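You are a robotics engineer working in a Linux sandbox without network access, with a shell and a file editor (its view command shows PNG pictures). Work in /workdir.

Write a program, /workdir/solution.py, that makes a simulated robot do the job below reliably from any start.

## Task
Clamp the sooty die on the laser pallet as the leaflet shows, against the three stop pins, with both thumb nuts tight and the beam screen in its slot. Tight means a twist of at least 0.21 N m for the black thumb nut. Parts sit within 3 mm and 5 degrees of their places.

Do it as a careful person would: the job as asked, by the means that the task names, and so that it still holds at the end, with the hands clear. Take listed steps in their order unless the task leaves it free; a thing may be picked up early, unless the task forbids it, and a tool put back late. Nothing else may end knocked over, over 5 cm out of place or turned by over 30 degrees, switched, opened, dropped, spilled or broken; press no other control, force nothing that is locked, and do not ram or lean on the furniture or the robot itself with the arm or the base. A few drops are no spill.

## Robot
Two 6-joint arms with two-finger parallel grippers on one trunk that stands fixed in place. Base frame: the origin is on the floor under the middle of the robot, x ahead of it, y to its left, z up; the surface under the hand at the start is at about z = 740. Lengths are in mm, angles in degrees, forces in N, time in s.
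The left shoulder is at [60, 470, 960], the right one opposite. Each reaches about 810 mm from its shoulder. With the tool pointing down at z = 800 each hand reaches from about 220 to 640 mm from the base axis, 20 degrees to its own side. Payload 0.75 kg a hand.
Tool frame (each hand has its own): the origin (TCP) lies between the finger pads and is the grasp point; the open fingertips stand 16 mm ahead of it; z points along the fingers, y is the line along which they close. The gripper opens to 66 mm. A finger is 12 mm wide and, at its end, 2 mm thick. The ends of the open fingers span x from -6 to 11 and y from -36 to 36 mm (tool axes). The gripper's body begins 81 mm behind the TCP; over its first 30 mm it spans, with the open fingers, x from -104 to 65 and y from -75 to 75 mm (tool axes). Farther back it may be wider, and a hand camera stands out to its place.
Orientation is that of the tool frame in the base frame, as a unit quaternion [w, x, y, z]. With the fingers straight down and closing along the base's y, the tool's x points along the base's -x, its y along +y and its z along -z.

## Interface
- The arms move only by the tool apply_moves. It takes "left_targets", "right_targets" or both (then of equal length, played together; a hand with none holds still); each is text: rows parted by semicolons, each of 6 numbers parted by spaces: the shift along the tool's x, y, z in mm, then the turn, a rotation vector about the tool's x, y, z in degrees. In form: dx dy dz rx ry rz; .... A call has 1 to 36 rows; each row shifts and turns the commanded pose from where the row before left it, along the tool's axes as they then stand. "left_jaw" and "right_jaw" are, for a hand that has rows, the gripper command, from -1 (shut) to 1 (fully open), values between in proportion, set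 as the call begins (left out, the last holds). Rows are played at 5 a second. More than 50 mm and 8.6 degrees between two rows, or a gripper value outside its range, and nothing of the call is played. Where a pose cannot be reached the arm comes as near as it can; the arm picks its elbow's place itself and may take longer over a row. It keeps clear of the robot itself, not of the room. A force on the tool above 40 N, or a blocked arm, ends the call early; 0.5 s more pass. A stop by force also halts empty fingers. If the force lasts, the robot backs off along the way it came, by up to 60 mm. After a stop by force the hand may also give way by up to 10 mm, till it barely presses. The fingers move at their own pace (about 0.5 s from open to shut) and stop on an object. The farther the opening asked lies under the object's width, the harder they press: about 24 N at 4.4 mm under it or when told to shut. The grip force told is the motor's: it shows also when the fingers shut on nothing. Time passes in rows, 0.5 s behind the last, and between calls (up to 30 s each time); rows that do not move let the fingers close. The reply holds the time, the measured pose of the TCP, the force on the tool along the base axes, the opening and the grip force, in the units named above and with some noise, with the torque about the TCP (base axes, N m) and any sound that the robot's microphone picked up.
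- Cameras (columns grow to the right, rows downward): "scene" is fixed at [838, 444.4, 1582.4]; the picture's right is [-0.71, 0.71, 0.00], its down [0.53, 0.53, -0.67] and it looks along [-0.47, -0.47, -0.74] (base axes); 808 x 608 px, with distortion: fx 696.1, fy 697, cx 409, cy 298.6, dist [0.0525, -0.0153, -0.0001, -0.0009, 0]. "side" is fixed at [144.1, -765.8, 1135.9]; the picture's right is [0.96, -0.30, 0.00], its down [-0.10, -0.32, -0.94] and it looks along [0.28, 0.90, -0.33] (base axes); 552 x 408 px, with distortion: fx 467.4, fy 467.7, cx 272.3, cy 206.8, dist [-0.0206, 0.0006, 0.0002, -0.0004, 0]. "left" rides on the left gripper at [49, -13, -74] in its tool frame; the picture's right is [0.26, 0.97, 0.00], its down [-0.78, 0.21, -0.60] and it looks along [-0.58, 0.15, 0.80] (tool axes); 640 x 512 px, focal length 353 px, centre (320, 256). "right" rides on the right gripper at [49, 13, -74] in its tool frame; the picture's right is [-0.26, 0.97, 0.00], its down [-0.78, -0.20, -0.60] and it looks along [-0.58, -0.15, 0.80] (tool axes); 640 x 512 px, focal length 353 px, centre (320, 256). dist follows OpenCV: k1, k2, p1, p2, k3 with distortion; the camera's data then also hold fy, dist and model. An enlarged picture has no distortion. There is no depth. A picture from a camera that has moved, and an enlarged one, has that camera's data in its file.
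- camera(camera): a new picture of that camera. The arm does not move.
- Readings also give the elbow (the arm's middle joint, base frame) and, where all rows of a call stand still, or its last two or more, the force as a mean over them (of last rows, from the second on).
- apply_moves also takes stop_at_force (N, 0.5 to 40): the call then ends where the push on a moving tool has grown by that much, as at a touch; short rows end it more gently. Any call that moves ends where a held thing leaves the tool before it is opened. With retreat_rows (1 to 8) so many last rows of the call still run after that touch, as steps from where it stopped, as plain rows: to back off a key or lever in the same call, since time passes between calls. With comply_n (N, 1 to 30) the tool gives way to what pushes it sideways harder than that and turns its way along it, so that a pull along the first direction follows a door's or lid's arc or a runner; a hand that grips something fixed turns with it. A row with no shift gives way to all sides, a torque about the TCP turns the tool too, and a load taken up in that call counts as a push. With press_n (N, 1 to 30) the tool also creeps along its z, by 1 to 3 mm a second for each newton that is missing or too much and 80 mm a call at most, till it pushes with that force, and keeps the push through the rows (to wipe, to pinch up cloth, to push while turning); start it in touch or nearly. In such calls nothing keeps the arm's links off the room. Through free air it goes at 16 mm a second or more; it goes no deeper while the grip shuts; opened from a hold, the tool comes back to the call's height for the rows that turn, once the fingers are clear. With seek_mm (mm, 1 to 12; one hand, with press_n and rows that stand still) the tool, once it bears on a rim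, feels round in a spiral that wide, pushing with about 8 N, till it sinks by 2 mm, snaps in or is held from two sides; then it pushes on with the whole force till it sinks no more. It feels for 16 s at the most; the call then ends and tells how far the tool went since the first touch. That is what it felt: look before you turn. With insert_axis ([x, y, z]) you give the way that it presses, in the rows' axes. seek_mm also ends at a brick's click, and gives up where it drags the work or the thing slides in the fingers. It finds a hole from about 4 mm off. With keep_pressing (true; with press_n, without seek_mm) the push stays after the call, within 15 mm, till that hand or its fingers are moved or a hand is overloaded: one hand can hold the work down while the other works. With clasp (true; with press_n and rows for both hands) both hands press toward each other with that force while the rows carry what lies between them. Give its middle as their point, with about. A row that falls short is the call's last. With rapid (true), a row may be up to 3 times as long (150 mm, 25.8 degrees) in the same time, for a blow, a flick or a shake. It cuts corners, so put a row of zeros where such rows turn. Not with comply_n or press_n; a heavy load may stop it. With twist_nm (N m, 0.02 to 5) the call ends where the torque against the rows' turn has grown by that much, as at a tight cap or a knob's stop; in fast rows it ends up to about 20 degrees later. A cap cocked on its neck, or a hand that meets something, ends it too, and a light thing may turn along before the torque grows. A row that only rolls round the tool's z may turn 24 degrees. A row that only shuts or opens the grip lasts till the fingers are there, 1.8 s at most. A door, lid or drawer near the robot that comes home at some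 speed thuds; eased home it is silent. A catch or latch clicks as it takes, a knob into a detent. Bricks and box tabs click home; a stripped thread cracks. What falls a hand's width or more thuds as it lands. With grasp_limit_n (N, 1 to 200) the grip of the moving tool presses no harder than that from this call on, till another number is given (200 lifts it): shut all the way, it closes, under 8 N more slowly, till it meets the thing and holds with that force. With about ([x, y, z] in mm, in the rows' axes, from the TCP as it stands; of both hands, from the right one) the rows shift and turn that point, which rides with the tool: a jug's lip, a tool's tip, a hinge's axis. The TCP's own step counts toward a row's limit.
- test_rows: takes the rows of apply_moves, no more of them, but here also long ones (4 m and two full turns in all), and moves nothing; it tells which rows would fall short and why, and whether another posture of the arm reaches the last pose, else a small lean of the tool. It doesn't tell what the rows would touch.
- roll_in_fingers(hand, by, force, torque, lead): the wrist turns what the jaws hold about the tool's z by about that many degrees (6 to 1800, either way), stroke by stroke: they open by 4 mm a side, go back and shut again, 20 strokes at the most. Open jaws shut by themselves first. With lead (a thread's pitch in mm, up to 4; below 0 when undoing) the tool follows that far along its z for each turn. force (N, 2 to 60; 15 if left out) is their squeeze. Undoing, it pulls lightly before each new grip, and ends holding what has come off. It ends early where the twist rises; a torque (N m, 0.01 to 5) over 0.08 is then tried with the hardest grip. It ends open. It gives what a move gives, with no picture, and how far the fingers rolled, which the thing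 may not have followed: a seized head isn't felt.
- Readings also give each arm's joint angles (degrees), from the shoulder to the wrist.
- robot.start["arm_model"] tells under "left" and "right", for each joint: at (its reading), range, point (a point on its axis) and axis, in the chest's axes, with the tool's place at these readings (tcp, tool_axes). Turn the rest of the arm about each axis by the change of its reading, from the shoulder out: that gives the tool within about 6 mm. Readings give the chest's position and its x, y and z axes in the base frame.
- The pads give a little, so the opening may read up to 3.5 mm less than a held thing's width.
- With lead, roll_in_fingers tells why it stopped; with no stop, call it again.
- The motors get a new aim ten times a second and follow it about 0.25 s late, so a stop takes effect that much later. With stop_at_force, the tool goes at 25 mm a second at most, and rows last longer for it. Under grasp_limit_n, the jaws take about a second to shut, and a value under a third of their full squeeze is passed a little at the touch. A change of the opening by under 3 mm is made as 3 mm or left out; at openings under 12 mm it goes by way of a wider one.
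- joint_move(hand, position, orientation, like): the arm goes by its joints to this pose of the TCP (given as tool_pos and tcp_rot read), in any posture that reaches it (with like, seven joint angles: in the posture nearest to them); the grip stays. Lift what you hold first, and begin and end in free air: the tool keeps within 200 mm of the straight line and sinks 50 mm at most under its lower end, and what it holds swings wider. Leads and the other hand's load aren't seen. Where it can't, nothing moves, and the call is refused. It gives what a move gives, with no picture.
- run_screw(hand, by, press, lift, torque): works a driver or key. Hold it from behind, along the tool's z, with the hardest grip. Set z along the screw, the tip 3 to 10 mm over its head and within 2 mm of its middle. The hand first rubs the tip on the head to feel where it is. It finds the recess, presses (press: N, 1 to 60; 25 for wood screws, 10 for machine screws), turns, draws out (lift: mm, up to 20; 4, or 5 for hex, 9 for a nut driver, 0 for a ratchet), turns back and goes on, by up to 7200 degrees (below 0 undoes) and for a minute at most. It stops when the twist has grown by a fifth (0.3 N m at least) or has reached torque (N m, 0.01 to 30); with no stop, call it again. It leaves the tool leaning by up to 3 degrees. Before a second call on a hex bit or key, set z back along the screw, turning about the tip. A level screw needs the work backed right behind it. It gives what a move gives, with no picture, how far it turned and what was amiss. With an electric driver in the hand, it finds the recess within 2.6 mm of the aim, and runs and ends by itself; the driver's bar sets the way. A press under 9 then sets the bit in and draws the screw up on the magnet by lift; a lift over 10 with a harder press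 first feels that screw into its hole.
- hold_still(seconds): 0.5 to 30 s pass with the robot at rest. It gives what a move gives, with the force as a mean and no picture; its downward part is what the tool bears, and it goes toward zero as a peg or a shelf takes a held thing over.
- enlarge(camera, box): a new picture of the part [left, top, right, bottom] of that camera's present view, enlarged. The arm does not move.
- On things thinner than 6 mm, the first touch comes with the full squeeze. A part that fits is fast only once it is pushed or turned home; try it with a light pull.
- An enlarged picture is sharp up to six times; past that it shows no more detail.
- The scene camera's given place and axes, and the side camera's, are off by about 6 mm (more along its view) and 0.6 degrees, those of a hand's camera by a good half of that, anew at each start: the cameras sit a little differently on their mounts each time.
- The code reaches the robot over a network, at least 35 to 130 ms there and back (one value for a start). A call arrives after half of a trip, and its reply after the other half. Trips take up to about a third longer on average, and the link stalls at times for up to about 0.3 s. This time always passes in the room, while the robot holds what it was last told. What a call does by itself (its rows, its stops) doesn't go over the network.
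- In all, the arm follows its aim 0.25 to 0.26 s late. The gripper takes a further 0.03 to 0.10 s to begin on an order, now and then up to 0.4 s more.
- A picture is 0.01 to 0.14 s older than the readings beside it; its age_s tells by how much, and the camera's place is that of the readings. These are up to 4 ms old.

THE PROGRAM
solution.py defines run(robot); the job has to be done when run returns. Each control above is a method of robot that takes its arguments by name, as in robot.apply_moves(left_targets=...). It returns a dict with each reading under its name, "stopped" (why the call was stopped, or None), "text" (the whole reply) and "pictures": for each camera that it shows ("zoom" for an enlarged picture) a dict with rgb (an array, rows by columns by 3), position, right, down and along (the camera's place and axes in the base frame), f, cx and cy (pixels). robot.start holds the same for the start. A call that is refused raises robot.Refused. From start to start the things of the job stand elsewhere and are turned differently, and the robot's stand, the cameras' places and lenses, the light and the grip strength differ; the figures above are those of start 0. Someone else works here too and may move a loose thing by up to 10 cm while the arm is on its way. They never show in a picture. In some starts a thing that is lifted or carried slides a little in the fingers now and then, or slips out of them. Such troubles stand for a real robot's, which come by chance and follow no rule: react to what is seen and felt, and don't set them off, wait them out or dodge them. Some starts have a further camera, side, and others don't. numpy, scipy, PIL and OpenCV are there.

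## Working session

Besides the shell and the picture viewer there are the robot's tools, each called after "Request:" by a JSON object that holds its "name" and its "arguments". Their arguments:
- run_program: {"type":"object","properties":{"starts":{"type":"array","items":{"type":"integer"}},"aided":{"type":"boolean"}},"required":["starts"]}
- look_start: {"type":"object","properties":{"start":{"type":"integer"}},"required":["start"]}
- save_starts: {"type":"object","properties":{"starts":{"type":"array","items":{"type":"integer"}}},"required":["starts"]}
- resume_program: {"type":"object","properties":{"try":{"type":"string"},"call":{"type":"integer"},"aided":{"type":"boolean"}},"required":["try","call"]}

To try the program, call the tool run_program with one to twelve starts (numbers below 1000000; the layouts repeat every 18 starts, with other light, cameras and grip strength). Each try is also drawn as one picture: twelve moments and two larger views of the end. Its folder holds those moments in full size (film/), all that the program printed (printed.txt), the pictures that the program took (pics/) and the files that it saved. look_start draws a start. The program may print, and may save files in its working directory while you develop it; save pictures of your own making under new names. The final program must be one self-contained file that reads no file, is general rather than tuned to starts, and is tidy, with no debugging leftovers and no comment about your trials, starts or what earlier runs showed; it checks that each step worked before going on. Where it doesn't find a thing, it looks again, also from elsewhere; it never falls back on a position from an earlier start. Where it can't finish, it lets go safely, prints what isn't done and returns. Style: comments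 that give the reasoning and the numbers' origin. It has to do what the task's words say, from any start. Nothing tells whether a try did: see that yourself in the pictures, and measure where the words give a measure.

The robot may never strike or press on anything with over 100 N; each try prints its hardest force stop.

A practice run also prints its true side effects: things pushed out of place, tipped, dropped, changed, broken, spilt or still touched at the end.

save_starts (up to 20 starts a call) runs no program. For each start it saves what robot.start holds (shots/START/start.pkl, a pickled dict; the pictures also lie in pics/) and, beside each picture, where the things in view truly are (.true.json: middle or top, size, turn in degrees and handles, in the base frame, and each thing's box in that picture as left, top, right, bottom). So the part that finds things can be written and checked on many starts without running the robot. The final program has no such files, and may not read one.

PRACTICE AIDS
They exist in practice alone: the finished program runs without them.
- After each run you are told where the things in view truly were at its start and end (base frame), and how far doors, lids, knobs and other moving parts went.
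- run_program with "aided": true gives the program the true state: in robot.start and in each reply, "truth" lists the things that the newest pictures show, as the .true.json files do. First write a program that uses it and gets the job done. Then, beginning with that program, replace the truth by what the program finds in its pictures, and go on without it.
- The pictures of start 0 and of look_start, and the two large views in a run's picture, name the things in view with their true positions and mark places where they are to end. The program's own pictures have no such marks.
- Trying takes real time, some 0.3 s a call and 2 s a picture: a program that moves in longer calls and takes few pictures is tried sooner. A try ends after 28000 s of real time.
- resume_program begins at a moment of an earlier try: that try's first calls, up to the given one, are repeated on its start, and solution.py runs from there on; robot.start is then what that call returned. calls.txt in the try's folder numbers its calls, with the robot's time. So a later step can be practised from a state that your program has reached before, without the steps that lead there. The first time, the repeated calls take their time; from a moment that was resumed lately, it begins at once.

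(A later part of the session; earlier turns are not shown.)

```bash
cd /workdir && cat src/30_chain* src/35_site* src/40_arm*
```

```text
# ---------------------------------------------------------------------------
# An arm's joints: where the readings say the tool is, and where it truly is.
# ---------------------------------------------------------------------------

# Link lengths as robot.start["arm_model"] gives them: the upper arm is cranked.
UPPER_ARM = np.array([59.55, 0.0, 300.0])
FOREARM, HAND = 300.0, 199.7
CRANK = np.arctan2(UPPER_ARM[0], UPPER_ARM[2]) / DEG


class Chain:
    """The six moving joints of one arm, and a Kalman filter for what their readings leave out.

    The filter's state is: the joints' offsets (6), the arm's stand (6), the hand's seat (6),
    the bending of shoulder and elbow (2), and a rest that holds only near the last view (6).
    The task puts the joints' errors at 2 to 6 degrees in all; the stand is at first unknown.
    """

    DOUBT = np.r_[[2.0] * 6, 90, 90, 20, 0.7, 0.7, 8, [1.5] * 3, [0.4] * 3, 0.5, 0.5, [0.4] * 3, [0.1] * 3]
    NEAR = 30.0     # degrees of joint travel over which the rest fades

    def __init__(self, sign):
        self.sign = sign        # 1 for the right arm, -1 for the left, whose joints count mirrored
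        self.shoulder = np.array([60.0, -470.0 * sign, 960.0])
        self.base = shift(-470, -40, -772)      # first guess: the pallet lies amid the hands' reach
        self.state = np.zeros(len(self.DOUBT))
        self.spread = np.diag(self.DOUBT ** 2)
        self.seen_at = np.zeros(6)

    def links(self, q):
        """The elbow, the wrist and the tool's pose, in the base frame."""
        waist = rot_z(self.sign * q[0])
        forearm = waist @ rot_y(q[1] + q[2])
        R = forearm @ rot_z(self.sign * q[3]) @ rot_y(q[4]) @ rot_z(self.sign * q[5])
        elbow = self.shoulder + waist @ rot_y(q[1]) @ UPPER_ARM
        wrist = elbow + FOREARM * forearm[:, 2]
        return elbow, wrist, pose(R, wrist + HAND * R[:, 2])

    def forward(self, q):
        return self.links(q)[2]

    def inverse(self, T):
        """The joints, elbow up, for one pose or a stack of them; out of reach the elbow is straight."""
        w = T[..., :3, 3] - HAND * T[..., :3, 2] - self.shoulder
        upper = norm(UPPER_ARM)
        d = np.clip(norm(w), 60, upper + FOREARM - 0.01)
        waist = np.arctan2(w[..., 1], w[..., 0])
        lean = (np.arctan2(norm(w[..., :2]), w[..., 2])
                - np.arccos((upper ** 2 + d ** 2 - FOREARM ** 2) / (2 * upper * d)))
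        bend = np.arccos((d ** 2 - upper ** 2 - FOREARM ** 2) / (2 * upper * FOREARM))
        forearm = Rotation.from_euler("ZY", np.stack([waist, lean + bend], -1)).as_matrix()
        M = np.swapaxes(forearm, -1, -2) @ T[..., :3, :3]
        q = np.stack([self.sign * waist, lean, bend, self.sign * np.arctan2(M[..., 1, 2], M[..., 0, 2]),
                      np.arccos(np.clip(M[..., 2, 2], -1, 1)),
                      self.sign * np.arctan2(M[..., 2, 1], -M[..., 2, 0])], -1)
        return q / DEG + np.array([0, -CRANK, CRANK, 0, 0, 0])

    def bending(self, q):
        """How far out from the shoulder and from the elbow the hand's weight hangs, in forearms."""
        levers = np.zeros(np.shape(q))
        levers[..., 2] = np.sin((q[..., 1] + q[..., 2]) * DEG)
        levers[..., 1] = np.sin((q[..., 1] + CRANK) * DEG) + levers[..., 2]
        return levers

    def _fading(self, q):
        return np.exp(-norm(q - self.seen_at) / self.NEAR)

    def _offsets(self, q, state):
        return state[:6] + np.r_[0, state[18:20], 0, 0, 0] * self.bending(q)

    def stand(self, state=None):
        """The base frame's pose in the world, as this arm's shoulder gives it."""
        state = self.state if state is None else state
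        return self.base @ shift(*state[6:9]) @ turned_about(rot_vec(state[9:12]), self.shoulder)

    def _model(self, q, state):
        return stepped(self.stand(state) @ self.forward(q + self._offsets(q, state)), state[12:18] + state[20:])

    def true_pose(self, q):
        """The tool's pose in the world at these readings."""
        return self._model(q, self.state * np.r_[np.ones(20), np.full(6, self._fading(q))])

    def joints_for(self, T):
        """The readings at which the tool truly is at the world pose T, or at each of a stack."""
        q, rest = self.seen_at, 0
        for _ in range(3 if T.ndim == 2 else 1):
            hand = stepped(np.eye(4), self.state[12:18] + rest * self.state[20:])
            bent = self.inverse(inv(self.stand()) @ T @ inv(hand))
            q = bent - self._offsets(bent - self._offsets(bent, self.state), self.state)
            rest = self._fading(q)
        return q

    def _jacobian(self, q, state):
        T = self._model(q, state)
        return np.array([step_between(T, self._model(q, state + d)) * 100
                         for d in np.eye(len(state)) / 100]).T

    def move_on(self, q):
        """Carry the filter to the readings q. Gives the doubt of the tool's pose there."""
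        keep = np.r_[np.ones(20), np.full(6, self._fading(q))]
        self.state = self.state * keep
        self.spread = self.spread * np.outer(keep, keep) + np.diag((1 - keep ** 2) * self.DOUBT ** 2)
        self.seen_at = q
        J = self._jacobian(q, self.state)
        return np.sqrt(np.diag(J @ self.spread @ J.T))

    def learn(self, T, spread):
        """Take in that the tool was seen at T, with that covariance, where the filter now stands."""
        # The readings are rounded to 0.1 mm and about 0.05 degrees.
        spread = spread + np.diag([0.1] * 3 + [0.05] * 3) ** 2
        state = self.state
        for _ in range(3):
            J = self._jacobian(self.seen_at, state)
            gain = self.spread @ J.T @ np.linalg.inv(J @ self.spread @ J.T + spread)
            miss = step_between(self._model(self.seen_at, state), T)
            state = self.state + gain @ (miss + J @ (state - self.state))
        self.state, self.spread = state, self.spread - gain @ J @ self.spread
# ---------------------------------------------------------------------------
# What stands where, and how much room that leaves a hand.
# ---------------------------------------------------------------------------

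def leaflet_shape():
    """The leaflet on its easel: 420 wide, leaning back by 30 degrees. Origin: amid its lower edge."""
    shape, front = Shape(3.0), unit((-0.87, 0, 0.5))
    sheet = [(1, -210, 2), (1, 210, 2), (152, 210, 264), (152, -210, 264)]
    for k in range(4):
        shape.line(sheet[k - 1], sheet[k], front, front)
    shape.solids.append(Solid([(x, y, z) for x, z in ((0, 0), (153, 265), (195, 0)) for y in (-210, 210)]))
    return shape


LEAFLET = leaflet_shape()
# Till the leaflet is found, it is taken to stand anywhere from 25 mm behind the board on.
UNSEEN_LEAFLET = [(LEAFLET, shift(100, y, TABLE_TOP)) for y in (-200, 200)]
# A heap of clothes, some 85 mm high, lies on the table past the board's right end.
CLUTTER = Shape()
CLUTTER.solids.append(Solid([(x, y, z) for x in (30, 450) for y, z in (
    (-395, TABLE_TOP), (-395, 10), (-460, 80), (-650, 80), (-650, TABLE_TOP))]))
# The robot's own platform, in its base frame.
PLATFORM = Shape().block((-200, -640, 700), (190, 640, 835))
# The gripper behind the fingers, in the tool's frame: rail, body and wrist, and the two cameras.
GRIPPER = (Shape().block((-15, -76, -98), (28, 76, -72)).block((-35, -40, -240), (30, 40, -72))
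           .block((25, -35, -125), (65, 35, -72)).block((-112, -27, -138), (-35, 27, -98)))
GRIPPER_SKIN = np.vstack([solid.skin(18) for solid in GRIPPER.solids])
FINGER_SKIN = np.vstack([solid.skin(spacing) for solid, spacing in zip(FINGERS[1].solids, (5, 8, 10))])
FINGER_SKIN[FINGER_SKIN[:, 2] > 15.9, 2] = 17.5     # the tips touch 1.5 mm sooner than they show
FINGER_TIPS = np.tile(FINGER_SKIN[:, 2] > -15, 2)


def finger_points(opening):
    return np.vstack([(FINGER_SKIN + (0, opening / 2, 0)) * (1, side, 1) for side in (1, -1)])


class Heights:
    """The height of the highest thing over each square millimetre, also widened by each of MARGINS.

    A hand that is over this map is free of everything, and so is its way straight up.
    """

    MARGINS = (1, 3, 5, 9, 20)
    CORNER, CELLS = np.array([-450, -650]), np.array([900, 1350])

    def __init__(self, things):
        z = np.full(self.CELLS, TABLE_TOP, np.float32)
        for shape, T in things:
            for solid in shape.solids:
                self._add(z, solid, T)
        self.maps = {0: z}
        for last, margin in zip((0,) + self.MARGINS, self.MARGINS):
            kind = cv2.MORPH_ELLIPSE if margin < 10 else cv2.MORPH_RECT
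            self.maps[margin] = cv2.dilate(self.maps[last], cv2.getStructuringElement(kind, (2 * (margin - last) + 1,) * 2))

    def _cells(self, points):
        return np.clip(np.rint(points[..., :2] - self.CORNER).astype(int), 0, self.CELLS - 1)

    def _add(self, z, solid, T):
        cells = self._cells(apply(T, solid.corners))
        (i0, j0), (i1, j1) = cells.min(0), cells.max(0) + 1
        x, y = np.ogrid[i0:i1, j0:j1]
        top, bottom = np.inf, -np.inf
        for n, d in zip(solid.n @ T[:3, :3].T, solid.d):
            room = d + n @ T[:3, 3] + 0.5 * norm(n[:2]) - n[0] * (x + self.CORNER[0]) - n[1] * (y + self.CORNER[1])
            if n[2] > -1e-6:
                top = np.minimum(top, room / max(n[2], 1e-6))
            else:
                bottom = np.maximum(bottom, room / n[2])
        z[i0:i1, j0:j1] = np.maximum(z[i0:i1, j0:j1], np.where(top >= bottom, top, TABLE_TOP))

    def level(self, points, margin=0):
        cells = self._cells(np.asarray(points, float))
        return self.maps[margin][cells[..., 0], cells[..., 1]]

    def gaps(self, points, margins):
        """For each margin, how high the lowest of each set of points is over all that lies that near it."""
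        cells = self._cells(points)
        index = cells[..., 0] * self.CELLS[1] + cells[..., 1]
        return np.array([(points[..., 2] - self.maps[margin].take(index)).min(-1) for margin in margins])

    def gap(self, points, margin):
        return self.gaps(points, [margin])[0]


def ground(points):
    """The level of pallet, ribs, board or table under each point."""
    x, y = points[..., 0], points[..., 1]
    on_pallet = (np.abs(x) < 62.5) & (np.abs(y) < 120)
    on_ribs = (np.abs(x - RIBS[0, 0]) < 11) & (np.abs(y[..., None] - RIBS[:, 1]).min(-1) < 20)
    on_board = (-159 < x) & (x < 74.5) & (np.abs(y) < 319.5)
    return np.select([on_pallet, on_ribs, on_board], [0, RIBS[0, 2], BOARD_TOP], TABLE_TOP)


class Part:
    def __init__(self, kind):
        self.kind, self.pose = kind, None
        self.holder = None      # the hand that has it
        self.seat = None        # the seat that it was seen in

    @property
    def place(self):
        """Its pose now, in a hand or not."""
        return self.holder.tool @ self.holder.hold if self.holder else self.pose

    def seen_at(self, T):
        """Take in a measured pose. What is within a fit's error of resting level does rest level."""
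        self.pose = self.kind.levelled(T)
        over = self.pose[2, 3] - self.kind.foot(self.pose[:3, :3]) - ground(self.pose[:3, 3])
        self.pose = shift(z=-over * (abs(over) < 2.5)) @ self.pose


class Site:
    def __init__(self):
        self.parts, self.hands = [], []
        self.clues = []         # where parts were last, that have gone missing
        self.leaflet = UNSEEN_LEAFLET
        self.chance = np.random.default_rng(0)

    def lacks(self, kind):
        return sum(seat.kind is kind for seat in SEATS) > sum(part.kind is kind for part in self.parts)

    def empty_seats(self):
        return [seat for seat in SEATS if not any(part.seat is seat for part in self.parts)]

    def record(self, part, T):
        """Note where a part was seen, and whether that is in a seat."""
        part.seen_at(T)
        part.seat = None
        part.seat = next((seat for seat in self.empty_seats() if seat.kind is part.kind and seat.holds(T)), None)
        if part not in self.parts:
            self.parts.append(part)

    def lose(self, part):
        self.clues.append(part.place[:3, 3] * (1, 1, 0))
        self.parts.remove(part)

    def base(self):
        """The robot's base frame in the world."""
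        left, right = (apply(hand.stand(), hand.shoulder) for hand in self.hands)
        return pose(rot_z(heading(left - right) - 90), (left + right) / 2) @ shift(-60, 0, -960)

    def other(self, hand):
        return self.hands[hand is self.hands[0]]

    def loose(self, without=None):
        """The parts as (shape, pose)."""
        return [(part.kind.shape, part.place) for part in self.parts if part is not without]

    def covers(self, hand, without=None):
        """What may hide something from this hand's camera, apart from pallet and board."""
        return self.loose(without) + self.other(hand).body()

    def heights(self, hand, without=None, alone=False):
        """All that this hand can run into; alone, once the other hand is out of the way."""
        return Heights((self.loose(without) if alone else self.covers(hand, without)) + self.leaflet
                       + [(FIXTURE, np.eye(4)), (CLUTTER, np.eye(4)), (PLATFORM, self.base())])
# ---------------------------------------------------------------------------
# Moving an arm whose joints are soft and stick, and looking with its camera.
# ---------------------------------------------------------------------------

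PICTURE = np.array([640, 512])
FULL_OPENING = 66.0


class Trouble(Exception):
    """A step went wrong in a way that a fresh look and another try may mend."""


class Hopeless(Exception):
    """The job cannot go on."""


class Arm(Chain):
    # A joint slides once its aim leads it by this much (degrees), and gravity pulls the
    # shoulder and the elbow down by SAG for each forearm's length of lever. Both are
    # first guesses from free moves; the leads are learnt anew as the arm works.
    FRICTION = np.array([0.12, 1.12, 0.37, 0.1, 0.15, 0.13])
    SAG = np.array([0, 0.9, 0.36, 0, 0, 0])
    STIFFNESS = np.array([4500.0, 3000.0])      # N mm a degree, of shoulder and elbow
    LIFTS = 11.9        # N m that the shoulder is sure to raise; it holds and lowers far more

    def __init__(self, robot, side):
        super().__init__(1 if side == "right" else -1)
        self.robot, self.side = robot, side
        self.band, self.bias = self.FRICTION.copy(), np.zeros(6)
        self.way = np.zeros(6)          # which way each joint's aim now leads it
        self.load = 0.0                 # N that the hand carries
        self.aim_known = False
        self._read(robot.start)
        self.aim = self.q.copy()        # the joints of the commanded pose
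        self.goal = self.q.copy()       # the joints at which the arm was last meant to be
        first = View(robot.start["pictures"][side])
        self.focal = first.f
        self.mount = self.stated_mount = inv(self.forward(self.q)) @ first.stated

    def _read(self, reply):
        self.reply = reply
        w, x, y, z = reply[self.side + "_tcp_rot"]
        self.q = self.inverse(pose(Rotation.from_quat((x, y, z, w)).as_matrix(), reply[self.side + "_tool_pos"]))
        self.opening = reply[self.side + "_gripper_width"]
        self.force = np.array(reply.get(self.side + "_mean force", reply[self.side + "_wrist_force"]))
        if reply.get("stopped"):
            # After a stop the robot commands the pose that it measures.
            self.aim, self.goal, self.way, self.aim_known = self.q.copy(), self.q.copy(), np.zeros(6), False
            raise Trouble(f"the {self.side} arm was stopped: {reply['stopped']}")

    @property
    def tool(self):
        return self.true_pose(self.q)

    def aim_for(self, q, way):
        """The aim that takes the joints to q when they move the given ways (-1 to 1; 0 holds them)."""
        aim = q + self.bias + way * self.band - self.SAG * self.bending(q)
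        elbow, _, T = self.links(q)
        aim[1:3] -= self.load * norm(T[:2, 3] - np.array([self.shoulder, elbow])[:, :2]) / self.STIFFNESS
        aim[2] = max(aim[2], CRANK + 6)
        return aim

    def play(self, aims, opening=None, **options):
        """Command these joint aims, a row each (more where a row would be too long)."""
        rows = []
        for aim in aims:
            step = step_between(self.forward(self.aim), self.forward(aim))
            count = int(max(norm(step[:3]) / 44, norm(step[3:]) / 8, np.abs(aim - self.aim).max() / 12)) + 1
            poses = [self.forward(q) for q in np.linspace(self.aim, aim, count + 1)]
            rows += [step_between(a, b) for a, b in zip(poses, poses[1:])]
            self.aim = aim
        if opening is not None:
            options[self.side + "_jaw"] = float(np.clip(2 * opening / FULL_OPENING - 1, -1, 1))
        for first in range(0, len(rows), 36):
            text = ";".join(" ".join(f"{v:.4f}" for v in row) for row in rows[first:first + 36])
            self._read(self.robot.apply_moves(**{self.side + "_targets": text}, **options))

    def reset_aim(self):
        """Rows only add to the commanded pose, which can drift; a joint move, in free air, sets it outright."""
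        T = self.forward(self.aim)
        x, y, z, w = Rotation.from_matrix(T[:3, :3]).as_quat().tolist()
        try:
            self._read(self.robot.joint_move(hand=self.side, position=T[:3, 3].tolist(), orientation=[w, x, y, z],
                                             like=list(self.reply[self.side + "_joint angles"])))
            self.aim_known = True
        except self.robot.Refused:
            pass

    def moment(self, q, load):
        """What the weight of the arm's three links and of a load puts on the shoulder, in N m."""
        upper, fore = (q[..., 1] + CRANK) * DEG, (q[..., 1] + q[..., 2]) * DEG
        roll, pitch = q[..., 3] * DEG, q[..., 4] * DEG
        hand = np.sin(fore) * np.cos(pitch) + np.cos(fore) * np.sin(pitch) * np.cos(roll)
        return (6.6 + 0.3 * load) * np.sin(upper) + (3.9 + 0.3 * load) * np.sin(fore) + (0.7 + 0.2 * load) * hand

    def bearable(self, q, before, load):
        """q; but a shoulder that is too laden to rise stays, and the tool leans in to reach the same point."""
        if q[1] >= before[1] or self.moment(before, load) < self.LIFTS:
            return q
        T, axis = self.forward(q), rot_z(self.sign * q[0])[:, 1]
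        leans = np.array([turned_about(rot_vec(a * axis), T[:3, 3]) for a in np.arange(0, 50, 0.1)])
        leaning = self.inverse(leans @ T)
        q = leaning[np.abs(leaning[:, 1] - before[1]).argmin()]
        return np.r_[q[0], before[1], q[2:]]

    def follow(self, path, rest=True, learn=True, **options):
        """Take the joints along path, a row for each point, each joint led the way it has to go."""
        aims, before, way = [], self.q, np.zeros(6)
        for q in path:
            q = self.bearable(q, before, self.load)
            # A change under 0.04 degrees is lost in the readings' rounding.
            way = np.clip((q - before) / 0.12, -1, 1) * (np.abs(q - before) > 0.04)
            if not aims and np.abs(way - self.way)[1:3].max() > 0.3:
                # Shoulder and elbow take up their friction first, or the wrist would set off without them.
                aims.append(self.aim + (way - self.way) * self.band)
            aims.append(self.aim_for(q, way))
            before = q
        self.goal, self.way = before, way
        if rest:
            # Left leading, shoulder and elbow would creep on by up to 0.4 mm a second.
            self.way = way * (1, 0, 0, 1, 1, 1)
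            aims += [aims[-1]] * 2 + [self.aim_for(self.goal, self.way)]
        self.play(aims, **options)
        if learn:
            # With the wrist nearly straight, its two rolls can't be told apart.
            telling = (np.abs(way) > 0.7) & ((abs(self.q[4]) > 20) | (np.arange(6) < 3))
            miss = np.clip(self.goal - self.q, -0.6, 0.6) * telling
            self.bias = np.clip(self.bias + 0.2 * miss, -2 * self.FRICTION, 2 * self.FRICTION)
            self.band = np.clip(self.band + 0.1 * miss * way, 0.6 * self.FRICTION, 1.4 * self.FRICTION)

    def line(self, here, there, pace):
        """The joints along a straight line between two world poses, pace mm apart at most."""
        step, path = step_between(here, there), []
        for share in np.linspace(0, 1, int(max(norm(step[:3]) / pace, norm(step[3:]) / 7)) + 2)[1:]:
            T = stepped(here, step * share)
            path.append(self.joints_for(T))
        return path

    def glide(self, T, pace=30.0, **options):
        self.follow(self.line(self.true_pose(self.goal), T, pace), **options)

    def settle(self, T, point, across, height=1.5, turn=0.8, tries=8):
        """Bring the tool to T, till that point of its frame is within so many mm of its place."""
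        for _ in range(tries):
            miss = apply(self.tool, point) - apply(T, point)
            angle = norm(step_between(T, self.tool)[3:])
            note("settle", self.side, miss, angle, self.joints_for(T) - self.q)
            if norm(miss[:2]) < across and abs(miss[2]) < height and angle < turn:
                return True
            self.follow([self.joints_for(T)])
        return False

    def grip(self, opening):
        self.play([self.aim] * 2, opening)

    def look(self, at=None, size=None):
        """A picture from the hand's camera; enlarged on a ball of that size round a world point."""
        if at is None:
            picture = self.robot.camera(camera=self.side)["pictures"][self.side]
        else:
            p = apply(inv(self.tool @ self.mount), at)
            span = np.clip(self.focal * size / p[2], PICTURE[1] / 6, PICTURE[1]) * PICTURE / PICTURE[1]
            corner = np.clip(self.focal * p[:2] / p[2] + PICTURE / 2 - span / 2, 0, PICTURE - span)
            box = [int(v) for v in (*corner, *(corner + span))]
            picture = self.robot.enlarge(camera=self.side, box=box)["pictures"]["zoom"]
        view = View(picture)
        # The picture's own pose is given more finely than the tool's reading, and is newer.
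        view.q = self.q = self.inverse(view.stated @ inv(self.stated_mount))
        view.camera = self.tool @ self.mount
        view.fingers = [(shape, inv(self.mount) @ shift(y=side * self.opening / 2)) for side, shape in FINGERS.items()]
        return view

    def calibrate(self, view, target, others):
        """Correct the arm's model by where the picture shows the target. Tells if it could."""
        doubt = self.move_on(view.q)
        T = self.true_pose(view.q)
        view.camera = T @ self.mount
        fit = fit_edges([view], target, np.eye(4), (3, 3, 3, 1, 1, 1), others, T, (6, 3, 2))
        if doubt.max() > 2 or fit.share < 0.6:
            fit = locate([view], target, np.eye(4), np.clip(doubt, [2] * 3 + [0.5] * 3, [12] * 3 + [3] * 3), others, T)
        # Close over a stud little else of the pallet shows, and that little has to fit well.
        good = fit.share > 0.55 and fit.count > 60 or fit.share > 0.8 and fit.count > 15
        note("calibrate", self.side, fit.share, fit.count, step_between(T, inv(fit.pose) @ T), doubt)
        if good:
            self.learn(inv(fit.pose) @ T, fit.spread)
            view.camera = self.true_pose(view.q) @ self.mount
        return good

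    def find_fingers(self):
        """The camera sits up to 10 mm off its stated place; the fingertips in its picture show where."""
        self.grip(36)
        view = self.look(apply(self.tool, (0, 0, 8)), 70)
        view.camera, view.fingers = self.stated_mount, []
        fit = locate([view], fingertip_outline(self.opening), np.eye(4), (4, 4, 5, 0.3, 0.3, 0.3), pivot=view.camera)
        note("fingers", self.side, fit.share, fit.count, fit.pose[:3, 3])
        if fit.share > 0.8:
            self.mount = inv(fit.pose) @ view.camera
        return fit.share > 0.8
```

```bash
cd /workdir && cat src/45_hand* src/50_find* src/60_plan*
```

```text
# ---------------------------------------------------------------------------
# Getting about: what a pose costs an arm, ways over things, places to look from.
# ---------------------------------------------------------------------------

# Readings within which poses are planned: the joints' ranges less what the aims lead by. The
# elbow stays well bent and the wrist off straight, where small moves take large joint travel.
LOWEST = np.array([-100, -60, 34, -110, 12, -168])
HIGHEST = np.array([170, 67, 150, 110, 120, 168])
# Where the hand's camera sees a thing best: amid the half of its picture that the fingers leave free.
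SIGHT = unit((0, -0.38, 1))
OVER_LOOSE_PARTS = 60       # the screen in its rails reaches up to 50, a standing post to 33


def strain(q):
    """0 well inside the joints' ranges, up to 3 for each joint near an end, infinite outside."""
    spare = np.minimum(q - LOWEST, HIGHEST - q) / (10, 6, 14, 15, 12, 15)
    return np.where(spare < 0, np.inf, 3 * np.clip(1 - spare, 0, 1) ** 2).sum(-1)


class Hand(Arm):
    def __init__(self, robot, side, site):
        super().__init__(robot, side)
        self.site = site
        self.part, self.hold = None, None       # what it holds, and that part's pose in the tool's frame
        self.width = 0.0                        # of that part, between the pads
        self.parked, self.watching = False, None
        self.parking = self.inverse(pose(pointing_down(0), (290, -430 * self.sign, 1010)))

    def body(self):
        """Fingers, gripper and forearm as (shape, world pose)."""
        elbow, wrist, _ = self.links(self.q + self._offsets(self.q, self.state))
        forearm = Shape().block((-45, -45, 0), (45, 45, FOREARM))
        return ([(shape, self.tool @ shift(y=side * self.opening / 2)) for side, shape in FINGERS.items()]
                + [(GRIPPER, self.tool), (forearm, self.stand() @ pose(shortest_turn(UP, wrist - elbow), elbow))])

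    def outward(self, point):
        return heading(point - apply(self.stand(), self.shoulder))

    def cloud(self, laden=True):
        """Points all over the hand and what it holds, in the tool's frame."""
        held = [apply(self.hold, self.part.kind.skin)] if self.part and laden else []
        return np.vstack([GRIPPER_SKIN, finger_points(self.opening)[::3], finger_points(FULL_OPENING)[::3], *held])

    def travel(self, T, opening=None):
        """Straight up, across by the joints 20 mm clear of everything, and straight down to T."""
        heights, cloud, start = self.site.heights(self, self.part), self.cloud(), self.true_pose(self.goal)
        for level in range(OVER_LOOSE_PARTS, 330, 25):
            ends = [shift(z=max(level - apply(E, cloud)[:, 2].min(), 0)) @ E for E in (start, T)]
            first, last = (self.joints_for(E) for E in ends)
            count = int(max(np.abs(last - first).max() / 6, norm(step_between(*ends)[:3]) / 40)) + 1
            # Short first and last steps keep the arm, which trails its aim, from cutting the corners.
            swing = [first + (last - first) * k / count for k in (0, 0.3, *range(1, count), count - 0.3, count)]
            if heights.gap(apply(np.array([self.true_pose(q) for q in swing]), cloud), 20).min() > 20:
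                break
        else:
            raise Trouble(f"the {self.side} hand finds no free way")
        self.parked, self.watching = False, None
        self.follow(self.line(start, ends[0], 25)[:-1] + swing + self.line(ends[1], T, 20), opening=opening)

    def park(self):
        """Wait high up on its own side, out of the other hand's way."""
        if not self.parked:
            self.travel(self.true_pose(self.parking))
            self.reset_aim()
            self.parked = True

    def look_from(self, point, distance=250, tilt=15, roll=0, facing=None):
        """Go where the camera sees the point, as near to the wished distance and angles as there is room.

        facing is the heading in which to look; left out, it is outward from the shoulder.
        """
        facing = self.outward(point) if facing is None else facing
        poses, costs = [], []
        for farther, lean, turn, swing in itertools.product(
                (0, 40, 80, 130), (-15, 0, 15, 30, 45), (-60, -30, 0, 30, 60), (-60, -30, 0, 30, 60)):
            R = pointing_down(facing + swing, lean, roll + turn)
            poses.append(pose(R, point - R @ apply(self.mount, SIGHT * (distance + farther))))
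            costs.append(farther / 30 + abs(lean - tilt) / 12 + abs(turn) / 25 + abs(swing) / 20)
        poses = np.array(poses)
        costs = costs + strain(self.joints_for(poses))
        points = apply(poses, self.cloud())
        too_low = points[..., 2].min(1) < OVER_LOOSE_PARTS + 20
        heights = self.site.heights(self, self.part)
        # Never over the other hand, which has to be free to rise.
        costs[too_low | (heights.level(points, 20).max(1) > 150) | (heights.gap(points, 20) < 30)] = np.inf
        if np.isinf(costs.min()):
            raise Trouble(f"the {self.side} hand finds no place to look from")
        self.travel(poses[costs.argmin()])

    def take_view(self, target=FIXTURE):
        """A picture, and by it a new correction of the arm's model."""
        view = self.look()
        view.calibrated = self.calibrate(view, target, self.site.covers(self))
        return view

    def find_pallet(self):
        """Search a picture for the pallet, wherever it may be, and tie the arm's model to it."""
        view = self.look()
        turns = [rot_z(a) for a in range(-20, 21, 4)]
        places = grid(np.arange(-150, 151, 6), np.arange(-210, 211, 6), (-20, 0, 20))
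        found = best_poses(scan(view, PALLET, turns, places, 3, 120), turns, places, 15, 5)
        fit = max((locate([view], FIXTURE, T, (8, 8, 14, 3, 3, 3), tries=2) for _, T in found),
                  key=lambda fit: fit.merit)
        note("pallet", self.side, fit.share, fit.count, step_between(np.eye(4), fit.pose))
        # The true pose has over 0.8 of its edge points on edges, false ones 0.6 at most.
        if fit.share < 0.7 or fit.count < 150:
            return False
        self.move_on(view.q)
        self.learn(inv(fit.pose) @ self.tool, np.diag([2.0] * 3 + [0.5] * 3) ** 2)
        return True

    def get_ready(self):
        """Learn where the camera, the pallet and the joints truly are. Gives the pictures taken."""
        fingers_seen = False
        for y, roll in ((0, 0), (100, 30), (-100, -30), (0, 60), (0, -60)):
            self.look_from(np.array([0.0, y, 0.0]), 330, 5, roll)
            fingers_seen = fingers_seen or self.find_fingers()
            self.grip(FULL_OPENING)
            if fingers_seen and self.find_pallet():
                break
        else:
            raise Hopeless(f"the {self.side} hand's camera does not find the pallet")
        # Rolls and leans that differ widely tell the joints' offsets apart.
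        views = []
        for distance, tilt, roll in ((280, 10, 0), (240, 20, -70), (240, 5, 70), (230, 35, 0)):
            self.look_from(np.zeros(3), distance, tilt, roll)
            views.append(self.take_view())
        return views
# ---------------------------------------------------------------------------
# Finding things: colours and edges in a wide picture suggest where a part may
# be, and an enlarged picture of that place decides.
# ---------------------------------------------------------------------------

def find_leaflet(views):
    """The leaflet's pose, from its outline in all these pictures, or None."""
    turns = [rot_z(a) for a in range(-24, 25, 3)]
    places = grid(np.arange(85, 230, 5), np.arange(-240, 241, 6), [TABLE_TOP])
    scores = sum(scan(view, LEAFLET, turns, places, 3, 50) for view in views)
    fit = max((fit_edges(views, LEAFLET, T, (6, 6, 1, 0.3, 1, 3), [(FIXTURE, np.eye(4))], reaches=(10, 6, 3, 2))
               for _, T in best_poses(scores, turns, places, 12, 5)), key=lambda fit: fit.count)
    return fit.pose if fit.share > 0.7 and fit.count > 250 else None


def coloured(view, kind):
    """The pixels that have this kind's colour."""
    values = wrap(view.hsv[..., 0]), view.hsv[..., 1], view.hsv[..., 2]
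    return np.all([(low <= v) & (v <= high) for v, (low, high) in zip(values, kind.colour)], 0)


def suggest(view, kind, around, radius):
    """The likeliest places of such a part within radius of a point: (score, poses), the best first."""
    mask = coloured(view, kind) & view.clear
    step, blur = (3, 2) if kind.half.max() < 30 else (4, 3)
    pixels = grid(np.arange(0, view.size[0], step), np.arange(0, view.size[1], step))[:, :2].astype(int)
    # A part's middle lies well inside its colour, and there are edges round about.
    inside = cv2.blur(mask.astype(np.float32), (9, 9)) > 0.6
    edged = cv2.blur(view.edges(blur).max(0), (int(3.5 * kind.half.max()),) * 2) > 30
    pixels = pixels[(inside & edged)[pixels[:, 1], pixels[:, 0]]]
    pixels = pixels[norm((view.on_level(pixels, 0) - around)[:, :2]) < radius]
    rated = []
    for rest in kind.rests if len(pixels) else ():
        height = kind.foot(rest)
        places = view.on_level(pixels, BOARD_TOP + height)
        places = view.on_level(pixels, (TABLE_TOP if rest is LEANING else ground(places)[:, None]) + height)
        turns = kind.headings(rest, step / kind.half.max() / DEG)
        for score, T in best_poses(scan(view, kind.shape, turns, places, blur), turns, places, 8, 6):
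            body = view.cover([(kind.shape, T)]) & view.clear
            rated.append((score * min(1.3 * mask[body].sum() / max(body.sum(), 1), 1), T))
    groups = []
    for score, T in sorted(rated, key=lambda item: -item[0]):
        group = next((g for g in groups if norm(g[1][0][:3, 3] - T[:3, 3]) < kind.half.max()), None)
        if group is None:
            groups.append((score, [T]))
        elif score > 0.65 * group[0]:
            group[1].append(T)
    return groups


def variants(view, kind, T):
    """Poses that a wide picture can't tell from T: turned over, or on the next level along the sight."""
    eye, found = view.camera[:3, 3], []
    for turn in (AS_FITTED, rot_z(180), rot_x(180), rot_y(180)):
        R = T[:3, :3] @ turn
        for level in (0, RIBS[0, 2], BOARD_TOP, TABLE_TOP):
            p = eye + (T[:3, 3] - eye) * (level + kind.foot(R) - eye[2]) / (T[2, 3] - eye[2])
            feet = apply(pose(R, p), kind.corners)
            new = all(max(kind.difference(pose(R, p), other)) > 1 for other in found)
            if new and level in ground(np.vstack([p, feet[feet[:, 2] < level + 3]])):
                found.append(pose(R, p))
    return found


def in_full_view(view, kind, T):
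    """Whether next to none of the part is cut off by the picture's border or the fingers."""
    return view.sees(apply(T, kind.skin)).mean() > 0.9


def confirm(view, zoom, kind, poses, others):
    """The pose, of these and their variants, that fits the enlarged picture best."""
    fits = []
    for T in (variant for T in poses[:4] for variant in variants(view, kind, T)):
        doubt, upright = ((4, 4, 0.6, 1, 1, 8) if is_level(T[:3, :3]) else (4, 4, 4, 6, 6, 8)), pose(None, T[:3, 3])
        near = fit_edges([view], kind.shape, T, doubt, others, upright, (4, 2)).pose
        fits.append(fit_edges([zoom], kind.shape, near, doubt, others, upright, (10, 5, 2), T))
    best = max(fits, key=lambda fit: fit.merit, default=Fit(poses[0]))
    if 0.25 < best.share < 0.7:
        # Half a match: the part may lean on something, or be turned otherwise than it seemed.
        starts = [fit.pose for fit in sorted(fits, key=lambda fit: -fit.share)[:2]] + poses[:3]
        freer = max((locate([zoom], kind.shape, T, (3, 3, 4, 10, 10, 10), others, pose(None, T[:3, 3]), 2)
                     for T in starts), key=lambda fit: fit.merit)
        if freer.share > best.share + 0.2:
            return freer
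    return best
# ---------------------------------------------------------------------------
# Planning: which hand takes which part how, and whether it has to be set down
# on the way, to be turned over or to reach the other hand.
# ---------------------------------------------------------------------------

PAD = 4.0           # the pads' middle, along the tool's x
PLAY = 8.0          # the least that the fingers open beyond a part's width
STEEPEST = 62       # degrees of lean; beyond that the gripper's body is lower than its fingertips
DETOUR = 5.0        # the cost of setting a part down and taking it again
MOST_WHIM = 3       # how much chance may add to a grasp's cost while the job goes on


class Grasp:
    """The tool's pose in a part's frame, the width between the pads, and what speaks against it."""

    def __init__(self, tool, width, cost=0.0):
        self.tool, self.width, self.cost = tool, width, cost


def grasps(kind, width, places, depths, tilts, across=AS_FITTED, cost=0.0, pad=PAD):
    """Grasps that close along the y of across, with each place so deep along the tool's z."""
    found = []
    for place, depth, tilt in itertools.product(places, depths, tilts):
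        tool = pose(across @ pointing_down(0, tilt), place) @ shift(-pad, 0, -depth)
        if GRIPPER.distance(apply(inv(tool), kind.skin)).min() > 8:
            # A deep hold near the part's middle is the surest.
            found.append(Grasp(tool, width, cost + (depth - depths[0]) / 6 + abs(place[0]) / kind.half[0]))
    return found


SLIGHT, ALL_ROUND = (-10, 0, 10, 20, 30, 40), range(-140, 141, 10)
OVER_THE_EDGE = (-130, -90, -50, -45, -40, 40, 45, 50, 90, 130)
GRASPS = {
    PIN: grasps(PIN, 16, [(0, 0, 8)], (10, 15), ALL_ROUND),
    POST: grasps(POST, 18, [(0, 0, 6)], (10, 14), ALL_ROUND),
    # A nut on its head has its rim at the ground: only the pads' lowest corners get at that.
    NUT: (grasps(NUT, NUT_WIDTH, [(0, 0, 2)], (12, 15), ALL_ROUND)
          + grasps(NUT, NUT_WIDTH, [(0, 0, 1)], [15], (-140, -135, -130), cost=1, pad=6.5)),
    BAR: (grasps(BAR, 12, grid((-16, -8, 0, 8, 16), [0], [5]), (11, 14), SLIGHT)
          + grasps(BAR, 12, [(0, 0, 0)], [14], OVER_THE_EDGE, cost=1)
          + grasps(BAR, 44, [(0, 0, 0)], [18], OVER_THE_EDGE + (0,), rot_z(90), 1)
          + grasps(BAR, 21, [(0, 0, 0)], [14], SLIGHT, ON_SIDE, 1)),
    DIE: (grasps(DIE, 48, [(0, 0, 0)], (11, 13), SLIGHT)
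          + grasps(DIE, 48, [(0, 0, 0)], [12], OVER_THE_EDGE, cost=2)
          + grasps(DIE, 18, [(0, 0, 0)], [12], OVER_THE_EDGE + (0,), ON_SIDE, 2)),
    STRAP: [grasp for way in (AS_FITTED, rot_z(180)) for grasp in
            grasps(STRAP, 24, grid((-10, 0, 10, 20), [0]), (12, 15), SLIGHT, way)
            + grasps(STRAP, 24, [(0, 0, 0)], [15], OVER_THE_EDGE, way, 2)
            + grasps(STRAP, 12, [(0, 0, 0)], [12], OVER_THE_EDGE + (0,), way @ ON_SIDE, 2)],
    SCREEN: grasps(SCREEN, 6, grid(range(-45, 46, 15), [0], [22]), [8], range(-10, 61, 10)),
}


def room_costs(heights, tools, width):
    """What it costs that fingers and gripper come close to something at each of these tool poses."""
    fingers = np.vstack([finger_points(width + PLAY), finger_points(width)[FINGER_TIPS]])
    gaps = heights.gaps(apply(tools.astype(np.float32), fingers.astype(np.float32)), (0, 1, 3, 5))
    body = heights.gaps(apply(tools.astype(np.float32), GRIPPER_SKIN.astype(np.float32)), (5, 9, 20))
    # A settled tool is within a millimetre or so of its place, a moving one within three.
    costs = np.clip(3 - gaps[0], 0, 3) / 2 + (gaps[1:] < 0.5).T @ (8, 2, 0.5) + (body[1:] < 8).T @ (8, 2)
    return np.where((gaps[0] < 0.5) | (body[0] < 4), np.inf, costs)


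def reach_costs(hand, heights, kind, T, choices):
    """For each grasp: its least cost on a part at T, and which of the poses alike to T gives that."""
    alike = T @ kind.turns
    tools = alike[None] @ np.array([grasp.tool for grasp in choices])[:, None]
    lean = np.arccos(np.clip(-tools[..., 2, 2], -1, 1)) / DEG
    # Fingers that close along a slope would push the part into the ground.
    sloping = np.abs(tools[..., 2, 1]) > np.abs(tools[..., 2, 1]).min(1, keepdims=True) + 0.1
    costs = np.where((lean > STEEPEST) | sloping, np.inf, (lean / 30) ** 2)
    for rise, weight in ((0, 1.0), (60, 0.5)):
        open_ = np.isfinite(costs)
        if open_.any():
            costs[open_] += weight * strain(hand.joints_for(shift(z=rise) @ tools[open_]))
    widths = np.array([grasp.width for grasp in choices])[:, None]
    for width in np.unique(widths):
        open_ = np.isfinite(costs) & (widths == width)
        if open_.any():
            costs[open_] += room_costs(heights, tools[open_], width)
    return costs.min(1), alike[costs.argmin(1)]


def overloads(hand, kind, poses, choices):
    """By how many N m the part at each of these poses is too much for the shoulder to raise."""
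    q = hand.joints_for(poses @ np.array([grasp.tool for grasp in choices]))
    return np.maximum(hand.moment(q, WEIGHTS.get(kind, 0)) - hand.LIFTS, 0)


def strands(hand, kind, start, end):
    """Whether a shoulder that can't raise the part at the tool pose start would still hang too low at end."""
    load, wished = WEIGHTS.get(kind, 0), hand.joints_for(end)
    q = hand.bearable(wished, hand.joints_for(start), load)
    return q[1] > wished[1] + 2 and hand.moment(q, load) > hand.LIFTS - 0.2


def blindness(hand, choices):
    """A camera that looks along a part's axis sees neither how it leans nor its foot."""
    eyes = np.array([apply(grasp.tool, hand.mount[:3, 3]) for grasp in choices])
    return 6.0 * (norm(eyes[:, :2]) < np.tan(18 * DEG) * np.abs(eyes[:, 2]))


def resting_places(heights, kind):
    """Ways to set such a part down on free spots, the spots 70 mm apart or more."""
    places = np.vstack([grid((-100, -112, -124), range(-180, 301, 10), [BOARD_TOP]),
                        grid((-40, -15, 10), range(-290, 291, 10), [BOARD_TOP])])
    if kind is DIE:
        # Where the nuts leave it no room on the board, it fits on the table's strip in front of that.
        places = np.vstack([places, grid([TABLE_FRONT + 24], range(-150, 151, 10), [TABLE_TOP])])
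    found = []
    for R in (R for rest in kind.rests if rest is not LEANING for R in kind.headings(rest, 30)):
        T = kind.levelled(pose(R, (0, 0, kind.foot(R))))
        skin, level = apply(T, kind.skin), places[:, 2]
        near, wide = (heights.level(places[:, None] + skin, margin).max(1) > level + 1 for margin in (9, 20))
        base = places[:, None] + skin * 0.6
        overhung = (heights.level(base).min(1) < level - 1) | (base[..., 0].min(1) < TABLE_FRONT + 8)
        spots = []
        # The roomy spots first, and of those the ones that both hands reach.
        for k in np.argsort(100 * wide + norm(places - (-150, 0, 0))):
            if not (near[k] or overhung[k]) and all(norm(places[k] - spot) > 70 for spot in spots):
                spots.append(places[k])
        found += [shift(*spot) @ T for spot in spots]
    return found


def tippiness(kind, T):
    """Its height at T against its least width."""
    return kind.foot(T[:3, :3]) / kind.half[np.abs(T[2, :3]) < 0.5].min()


def meeting_place(site):
    """Where one hand passes the screen to the other: upright between the shoulders, over all else."""
    return site.base() @ pose(rot_z(90), (390, 0, 900))


class Move:
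    """A hand takes a part at start and brings it to end, which is a pose alike to the seat's."""

    def __init__(self, cost, hand, part, grasp, start, end, seat):
        self.cost, self.hand, self.part, self.grasp = cost, hand, part, grasp
        self.start, self.end, self.seat = start, end, seat


def plan(site, part, seat, detours, whim):
    """The first move on the part's cheapest way to the seat, or with no seat to any free spot.

    whim shakes the costs, so that a try that went wrong is not simply repeated.
    """
    kind, holder = part.kind, part.holder
    choices = GRASPS[kind] + ([Grasp(inv(holder.hold), holder.width)] if holder else [])
    own = np.array([grasp.cost for grasp in choices])
    meeting = meeting_place(site)
    offered = holder and kind is SCREEN and norm(part.place[:3, 3] - meeting[:3, 3]) < 30
    maps = [site.heights(hand, part, alone=not offered or hand is holder) for hand in site.hands]
    stops = [seat.pose if seat else part.place]
    if detours and kind is SCREEN and whim <= MOST_WHIM:
        # The screen stands badly by itself: it changes hands in the air, or goes back in its rails.
        stops.append(meeting if seat else SCREEN_RAILS)
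    elif detours:
        stops += [T for T in resting_places(maps[0], kind) if seat or norm(T[:3, 3] - stops[0][:3, 3]) > 70]
    takes, leaves = [], []
    for hand, heights in zip(site.hands, maps):
        cost, poses = reach_costs(hand, heights, kind, kind.levelled(part.place), choices)
        cost += 4 * overloads(hand, kind, poses, choices)
        if holder:
            cost[:-1] += 0 if offered and hand is not holder else np.inf
            cost[-1] = 0 if hand is holder else np.inf
        takes.append((cost + own + whim * site.chance.random(len(own)), poses))
        leaves.append([reach_costs(hand, heights, kind, T, choices) for T in stops])
        leaves[-1][0][0][:] += blindness(hand, choices) if seat else np.inf
        if stops[-1] is meeting:
            # There each hand keeps to its own side of the screen's middle.
            cost, poses = leaves[-1][-1]
            points = apply(inv(meeting) @ poses @ np.array([grasp.tool for grasp in choices]), hand.cloud(False))
            cost[((hand.sign * points[..., 0]).max(1) > -20) | bool(offered)] = np.inf

    # Indexed by hand, stop and grasp. Each round allows one more stop on the way.
    # A load that the shoulder can't raise it can still lower, only less nimbly.
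    heavy = np.array([[overloads(hand, kind, poses, choices) for _, poses in at]
                      for hand, at in zip(site.hands, leaves)])
    costs = np.array([[cost for cost, _ in at] for at in leaves]) + heavy
    tolls = np.array([0] + [DETOUR + (kind is not SCREEN) * tippiness(kind, T) for T in stops[1:]])
    onward = np.where(tolls > 0, np.inf, 0) if seat else tolls
    for _ in range(3 if seat else 0):
        finish = (costs + onward[:, None]).min(1, keepdims=True)
        onward[1:] = ((costs + 3 * heavy + own + finish).min((0, 2)) + tolls)[1:]
    total = np.array([cost for cost, _ in takes])[:, None] + costs + onward[:, None]
    for k in np.argsort(total, axis=None)[:np.isfinite(total).sum()]:
        h, s, g = np.unravel_index(k, total.shape)
        hand, grasp, start, end = site.hands[h], choices[g], takes[h][1][g], leaves[h][s][1][g]
        if not strands(hand, kind, start @ grasp.tool, end @ grasp.tool):
            rails = 16 * (stops[s] is SCREEN_RAILS)
            goal = seat if s == 0 else None if stops[s] is meeting else Seat(kind, stops[s], rails)
            return Move(total[h, s, g], hand, part, grasp, start, end, goal)
    return None


def in_the_way(part, seat):
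    """Whether a loose part lies in this seat or over it."""
    column = Heights([(seat.kind.shape, seat.pose)])
    return not part.holder and column.level(apply(part.pose, part.kind.skin), 3).max() > TABLE_TOP


def next_move(site, seat, whim):
    """The next move towards filling this seat, with whichever part comes cheapest, or None."""
    loose = [part for part in site.parts if not part.seat]
    first = ([part for part in loose if part.holder]
             or [part for part in loose if norm(part.pose[:2, 3]) < 180 and in_the_way(part, seat)])
    if first and first[0].kind is not seat.kind:
        return plan(site, first[0], None, True, whim)
    if first and first[0].holder and whim > 1 and seat.kind is not SCREEN:
        # This hold has failed more than once: set the part down and take it anew.
        move = plan(site, first[0], None, True, whim)
        if move:
            return move
    parts = first[:1] or [part for part in loose if part.kind is seat.kind]
    for detours in (False, True):
        moves = [plan(site, part, seat, detours, whim) for part in parts]
        best = min(filter(None, moves), key=lambda move: move.cost, default=None)
        if best and (detours or best.cost < DETOUR + 1.5):
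            return best
    # No grasp has room: move the nearest neighbour away.
    spots = np.array([seat.pose[:3, 3]] + [part.place[:3, 3] for part in parts])
    apart = lambda part: norm(spots - part.place[:3, 3]).min()
    near = sorted((part for part in loose if part not in parts and apart(part) < 110), key=apart)
    held = [part for part in parts if part.holder]
    return next(filter(None, (plan(site, part, None, True, whim) for part in held or near)), None)
```

```bash
cd /workdir && cat nuts.py; python nuts.py runs/018_start21 runs/018_start26 | cut -c1-260 | head -120
```

```text
import sys,re
for run in sys.argv[1:]:
    print('==',run)
    tot={}; cur=None; buf=[]
    for l in open(run+'/notes.txt'):
        w=l.split()
        if len(w)<3: continue
        if w[2]=='SWEEP':
            y=float(re.search(r'\[\s*(\S+)\s+(\S+)',l).group(2)); cur='+' if y>0 else '-'
            print(' ',w[3],w[4],cur,w[-1]); tot.setdefault(cur,0)
        elif w[2]=='turn':
            if w[3]=='stop': buf.append('%s!%s(%s)'%(w[4].split('.')[0],'F' if 'force' in l else 'H' if 'held' in l else 'T',w[5]))
            else:
                m=re.search(r'\[\s*(\S+)\s+(\S+)\s+(\S+?)\s*\]',l); d=(float(m.group(1))**2+float(m.group(2))**2)**.5
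                buf.append('%s:%s'%(w[3].split('.')[0],w[4])+('' if 25.9<float(w[5])<26.5 else '/w'+w[5][:4])+('' if d<2 else '/d%.0f'%d))
        elif w[2]=='stroke':
            tot[cur]+=float(w[4])-float(w[3])
            if tot[cur]>1850: print('     ',round(tot[cur]),w[5],w[6],' '.join(buf[-24:]))
            buf=[]
== runs/018_start21
  left 33 + 0.18
      2040 False 55.42 30!T(-0.01) 33:0.09 36:0.11 39:0.08 42:0.02 45:0.04 240:0.11
  left 23 - 0.35
      1920 False 55.38 165:-0.06
      2055 False 54.96 165:-0.05
      2190 False 54.42 165:0.18
      2208 True 54.00 33:0.18 36:0.24 39:0.27 42:0.28 45:0.39 48:0.44
  left 33 + 0.35
      2280 False 55.79 3:0.11/w27.9 6:0.04/w27.9 9:0.06/w27.9 12:0.06/w27.9 15:0.06/w27.9 240:0.01/w20.9/d15
      2319 True 54.24 22!T(-0.18) 25:0.21/w28.2 28:0.13/w28.1 31:0.05/w27.9 34:0.03/w27.5 37:-0.05/w27.2 40:-0.17/w26.5 45!T(0.00) 48:0.29/d2 51:0.38/w26.5/d2 54:0.43/w27.0/d2
  left 23 - 0.35
      2214 True 54.08 3:0.47 6:0.50
== runs/018_start26
  left 33 - 0.18
      2040 False 55.51 240:0.05
  left 33 + 0.35
      2040 False 55.55 240:0.03/w27.9
      2265 False 54.67 240:0.12/w27.9/d6
      2366 False 54.12 112!T(-0.01) 115:0.03/w0.00/d9
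      2368 False 53.77 28:-0.08/w27.2/d8
      2372 False 53.76 31:-0.08/w26.9/d8
      2374 False 53.75 34:0.02/w26.5/d8
      2378 False 53.74 37:0.16/d7
      2380 False 53.73 40:0.23/d7
      2384 False 53.72 43:0.43/d7
      2386 True 53.71 46:0.35/w26.5/d7
  left 33 - 0.35
      2250 True 56.32 3:0.06/w27.5 6:0.02/w27.5 9:0.07/w27.5 12:0.04/w27.5 15:0.02/w27.5 180!T(-0.14) 183:0.23/d3 186:0.29/d3 189:0.34/d2 192:0.25/d3 195:0.32/d2 198:0.34/d2 201:0.31/d2 204:0.30/d2 207:0.37/d2 210:0.45/d2
  left 33 + 0.35
      2392 True 55.11 3:0.47/w27.2 6:0.42/w27.5
```

```bash
cd /workdir && cat dv.py; echo ------; cat t55.py; echo ------; cat t56.py; cat mk.sh; cat lint.py | head -40
```

```text
exec(open('/workdir/ld.py').read())
import glob,os
_rowf=row
for f in sorted(glob.glob('/workdir/src/*.py')): exec(open(f).read())
from scipy.spatial import cKDTree
exec(open('/workdir/dv2.py').read())
------
exec(open('dv.py').read())
import sys
rows=[]
BOARD=Shape().block((-155,-315,BOARD_TOP-1),(70,315,BOARD_TOP))
for run in sorted(os.path.basename(r) for r in glob.glob('runs/01[68]_start*')):
    L=open(f'runs/{run}/notes.txt').read().split('\n')
    cps=[int(l.split()[3]) for l in L if ' CHECKPOINT ' in l]
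    if len(cps)<2: continue
    job=job_at(run,cps[1]); site=job.site
    first=[i for i,l in enumerate(L) if ' MOVE ' in l][0]
    z=pics_from(run,cps[0]); nlook=sum(' LOOK ' in l for l in L[:first])
    wides=[f for l,f in z if l.split()[2]=='calibrate'][:min(nlook,9)]
    for f in wides:
        hand=job.hands[f.endswith('right')]
        v=view_for(hand,f); ok=hand.calibrate(v,FIXTURE,site.loose())
        things=site.loose()+[(PALLET,np.eye(4))]
        m=v.cover([(BOARD,np.eye(4))])&v.clear&~v.cover(things)
        if m.sum()<3000: continue
        ref=np.median(v.smooth[m],0)
        for p in site.parts:
            if p.seat or not in_full_view(v,p.kind,p.pose) or norm(p.pose[:3,3]-v.camera[:3,3])>380: continue
            b=cv2.erode(v.cover([(p.kind.shape,p.pose)]).astype(np.uint8),np.ones((5,5)))>0
            if b.sum()>60: rows.append((run,hand.side,p.kind.name,ref,v.smooth[b][::max(b.sum()//300,1)]))
    print(run,[ (r[1],r[3].round()) for r in rows if r[0]==run][::12],flush=True)
pickle.dump(rows,open('colours.pkl','wb'))
------
exec(open('dv.py').read())
rows=pickle.load(open('colours.pkl','rb'))
REF=np.array([160,153,128.])
def share(px,kind):
    h=cv2.cvtColor((px[None]/255).astype(np.float32),cv2.COLOR_RGB2HSV)[0]; vals=wrap(h[:,0]),h[:,1],h[:,2]
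    return np.all([(lo<=v)&(v<=hi) for v,(lo,hi) in zip(vals,kind.colour)],0).mean(), np.median(np.array(vals),1)
for kind in (PIN,BAR,POST,NUT,DIE,STRAP,SCREEN):
    R=[r for r in rows if r[2]==kind.name]
    for name,fn in (('raw',lambda r:r[4]),('norm',lambda r:r[4]*REF/r[3]),('chroma',lambda r:r[4]*REF/r[3]*r[3].mean()/REF.mean())):
        s=[share(fn(r),kind) for r in R]; a=np.array([x[0] for x in s]); m=np.array([x[1] for x in s])
        print(kind.name,name,len(R),'share pct',np.percentile(a,(0,2,10,50)).round(2),'H',np.percentile(m[:,0],(0,50,100)).round(),'S',np.percentile(m[:,1],(0,2,50,98,100)).round(2),'V',np.percentile(m[:,2],(0,2,50,98,100)).round(2),[R[k][0][4:] for k in np.argsort(a)[:3]])
#!/bin/bash
cat src/*.py $1 > solution.py
import ast,builtins,sys,symtable
src=open('solution.py').read(); ns={}; exec(compile(src,'s','exec'),ns)
def walk(t):
    for s in t.get_symbols():
        if s.is_global() and s.is_referenced() and s.get_name() not in ns and not hasattr(builtins,s.get_name()): print('undefined',s.get_name(),'in',t.get_name())
    for c in t.get_children(): walk(c)
walk(symtable.symtable(src,'s','exec'))
tree=ast.parse(src)
defs={n.name for n in ast.walk(tree) if isinstance(n,(ast.FunctionDef,ast.ClassDef))}
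stores={n.attr for n in ast.walk(tree) if isinstance(n,ast.Attribute) and isinstance(n.ctx,ast.Store)}|{n.id for n in ast.walk(tree) if isinstance(n,ast.Name) and isinstance(n.ctx,ast.Store)}
loads={n.attr for n in ast.walk(tree) if isinstance(n,ast.Attribute) and isinstance(n.ctx,ast.Load)}
import numpy as np,cv2,itertools
from scipy.spatial.transform import Rotation
known=set(dir(np))|set(dir(np.ndarray))|set(dir(cv2))|set(dir(list))|set(dir(dict))|set(dir(str))|set(dir(Rotation))|set(dir(itertools))|set(dir(np.linalg))
print('attrs?',sorted(loads-defs-stores-known))
names={n.id for n in ast.walk(tree) if isinstance(n,ast.Name) and isinstance(n.ctx,ast.Load)}|loads
print('unused',sorted((defs|{k for k in ns if k.isupper()})-names))
print('long',[i+1 for i,l in enumerate(src.split('\n')) if len(l)>120])
```

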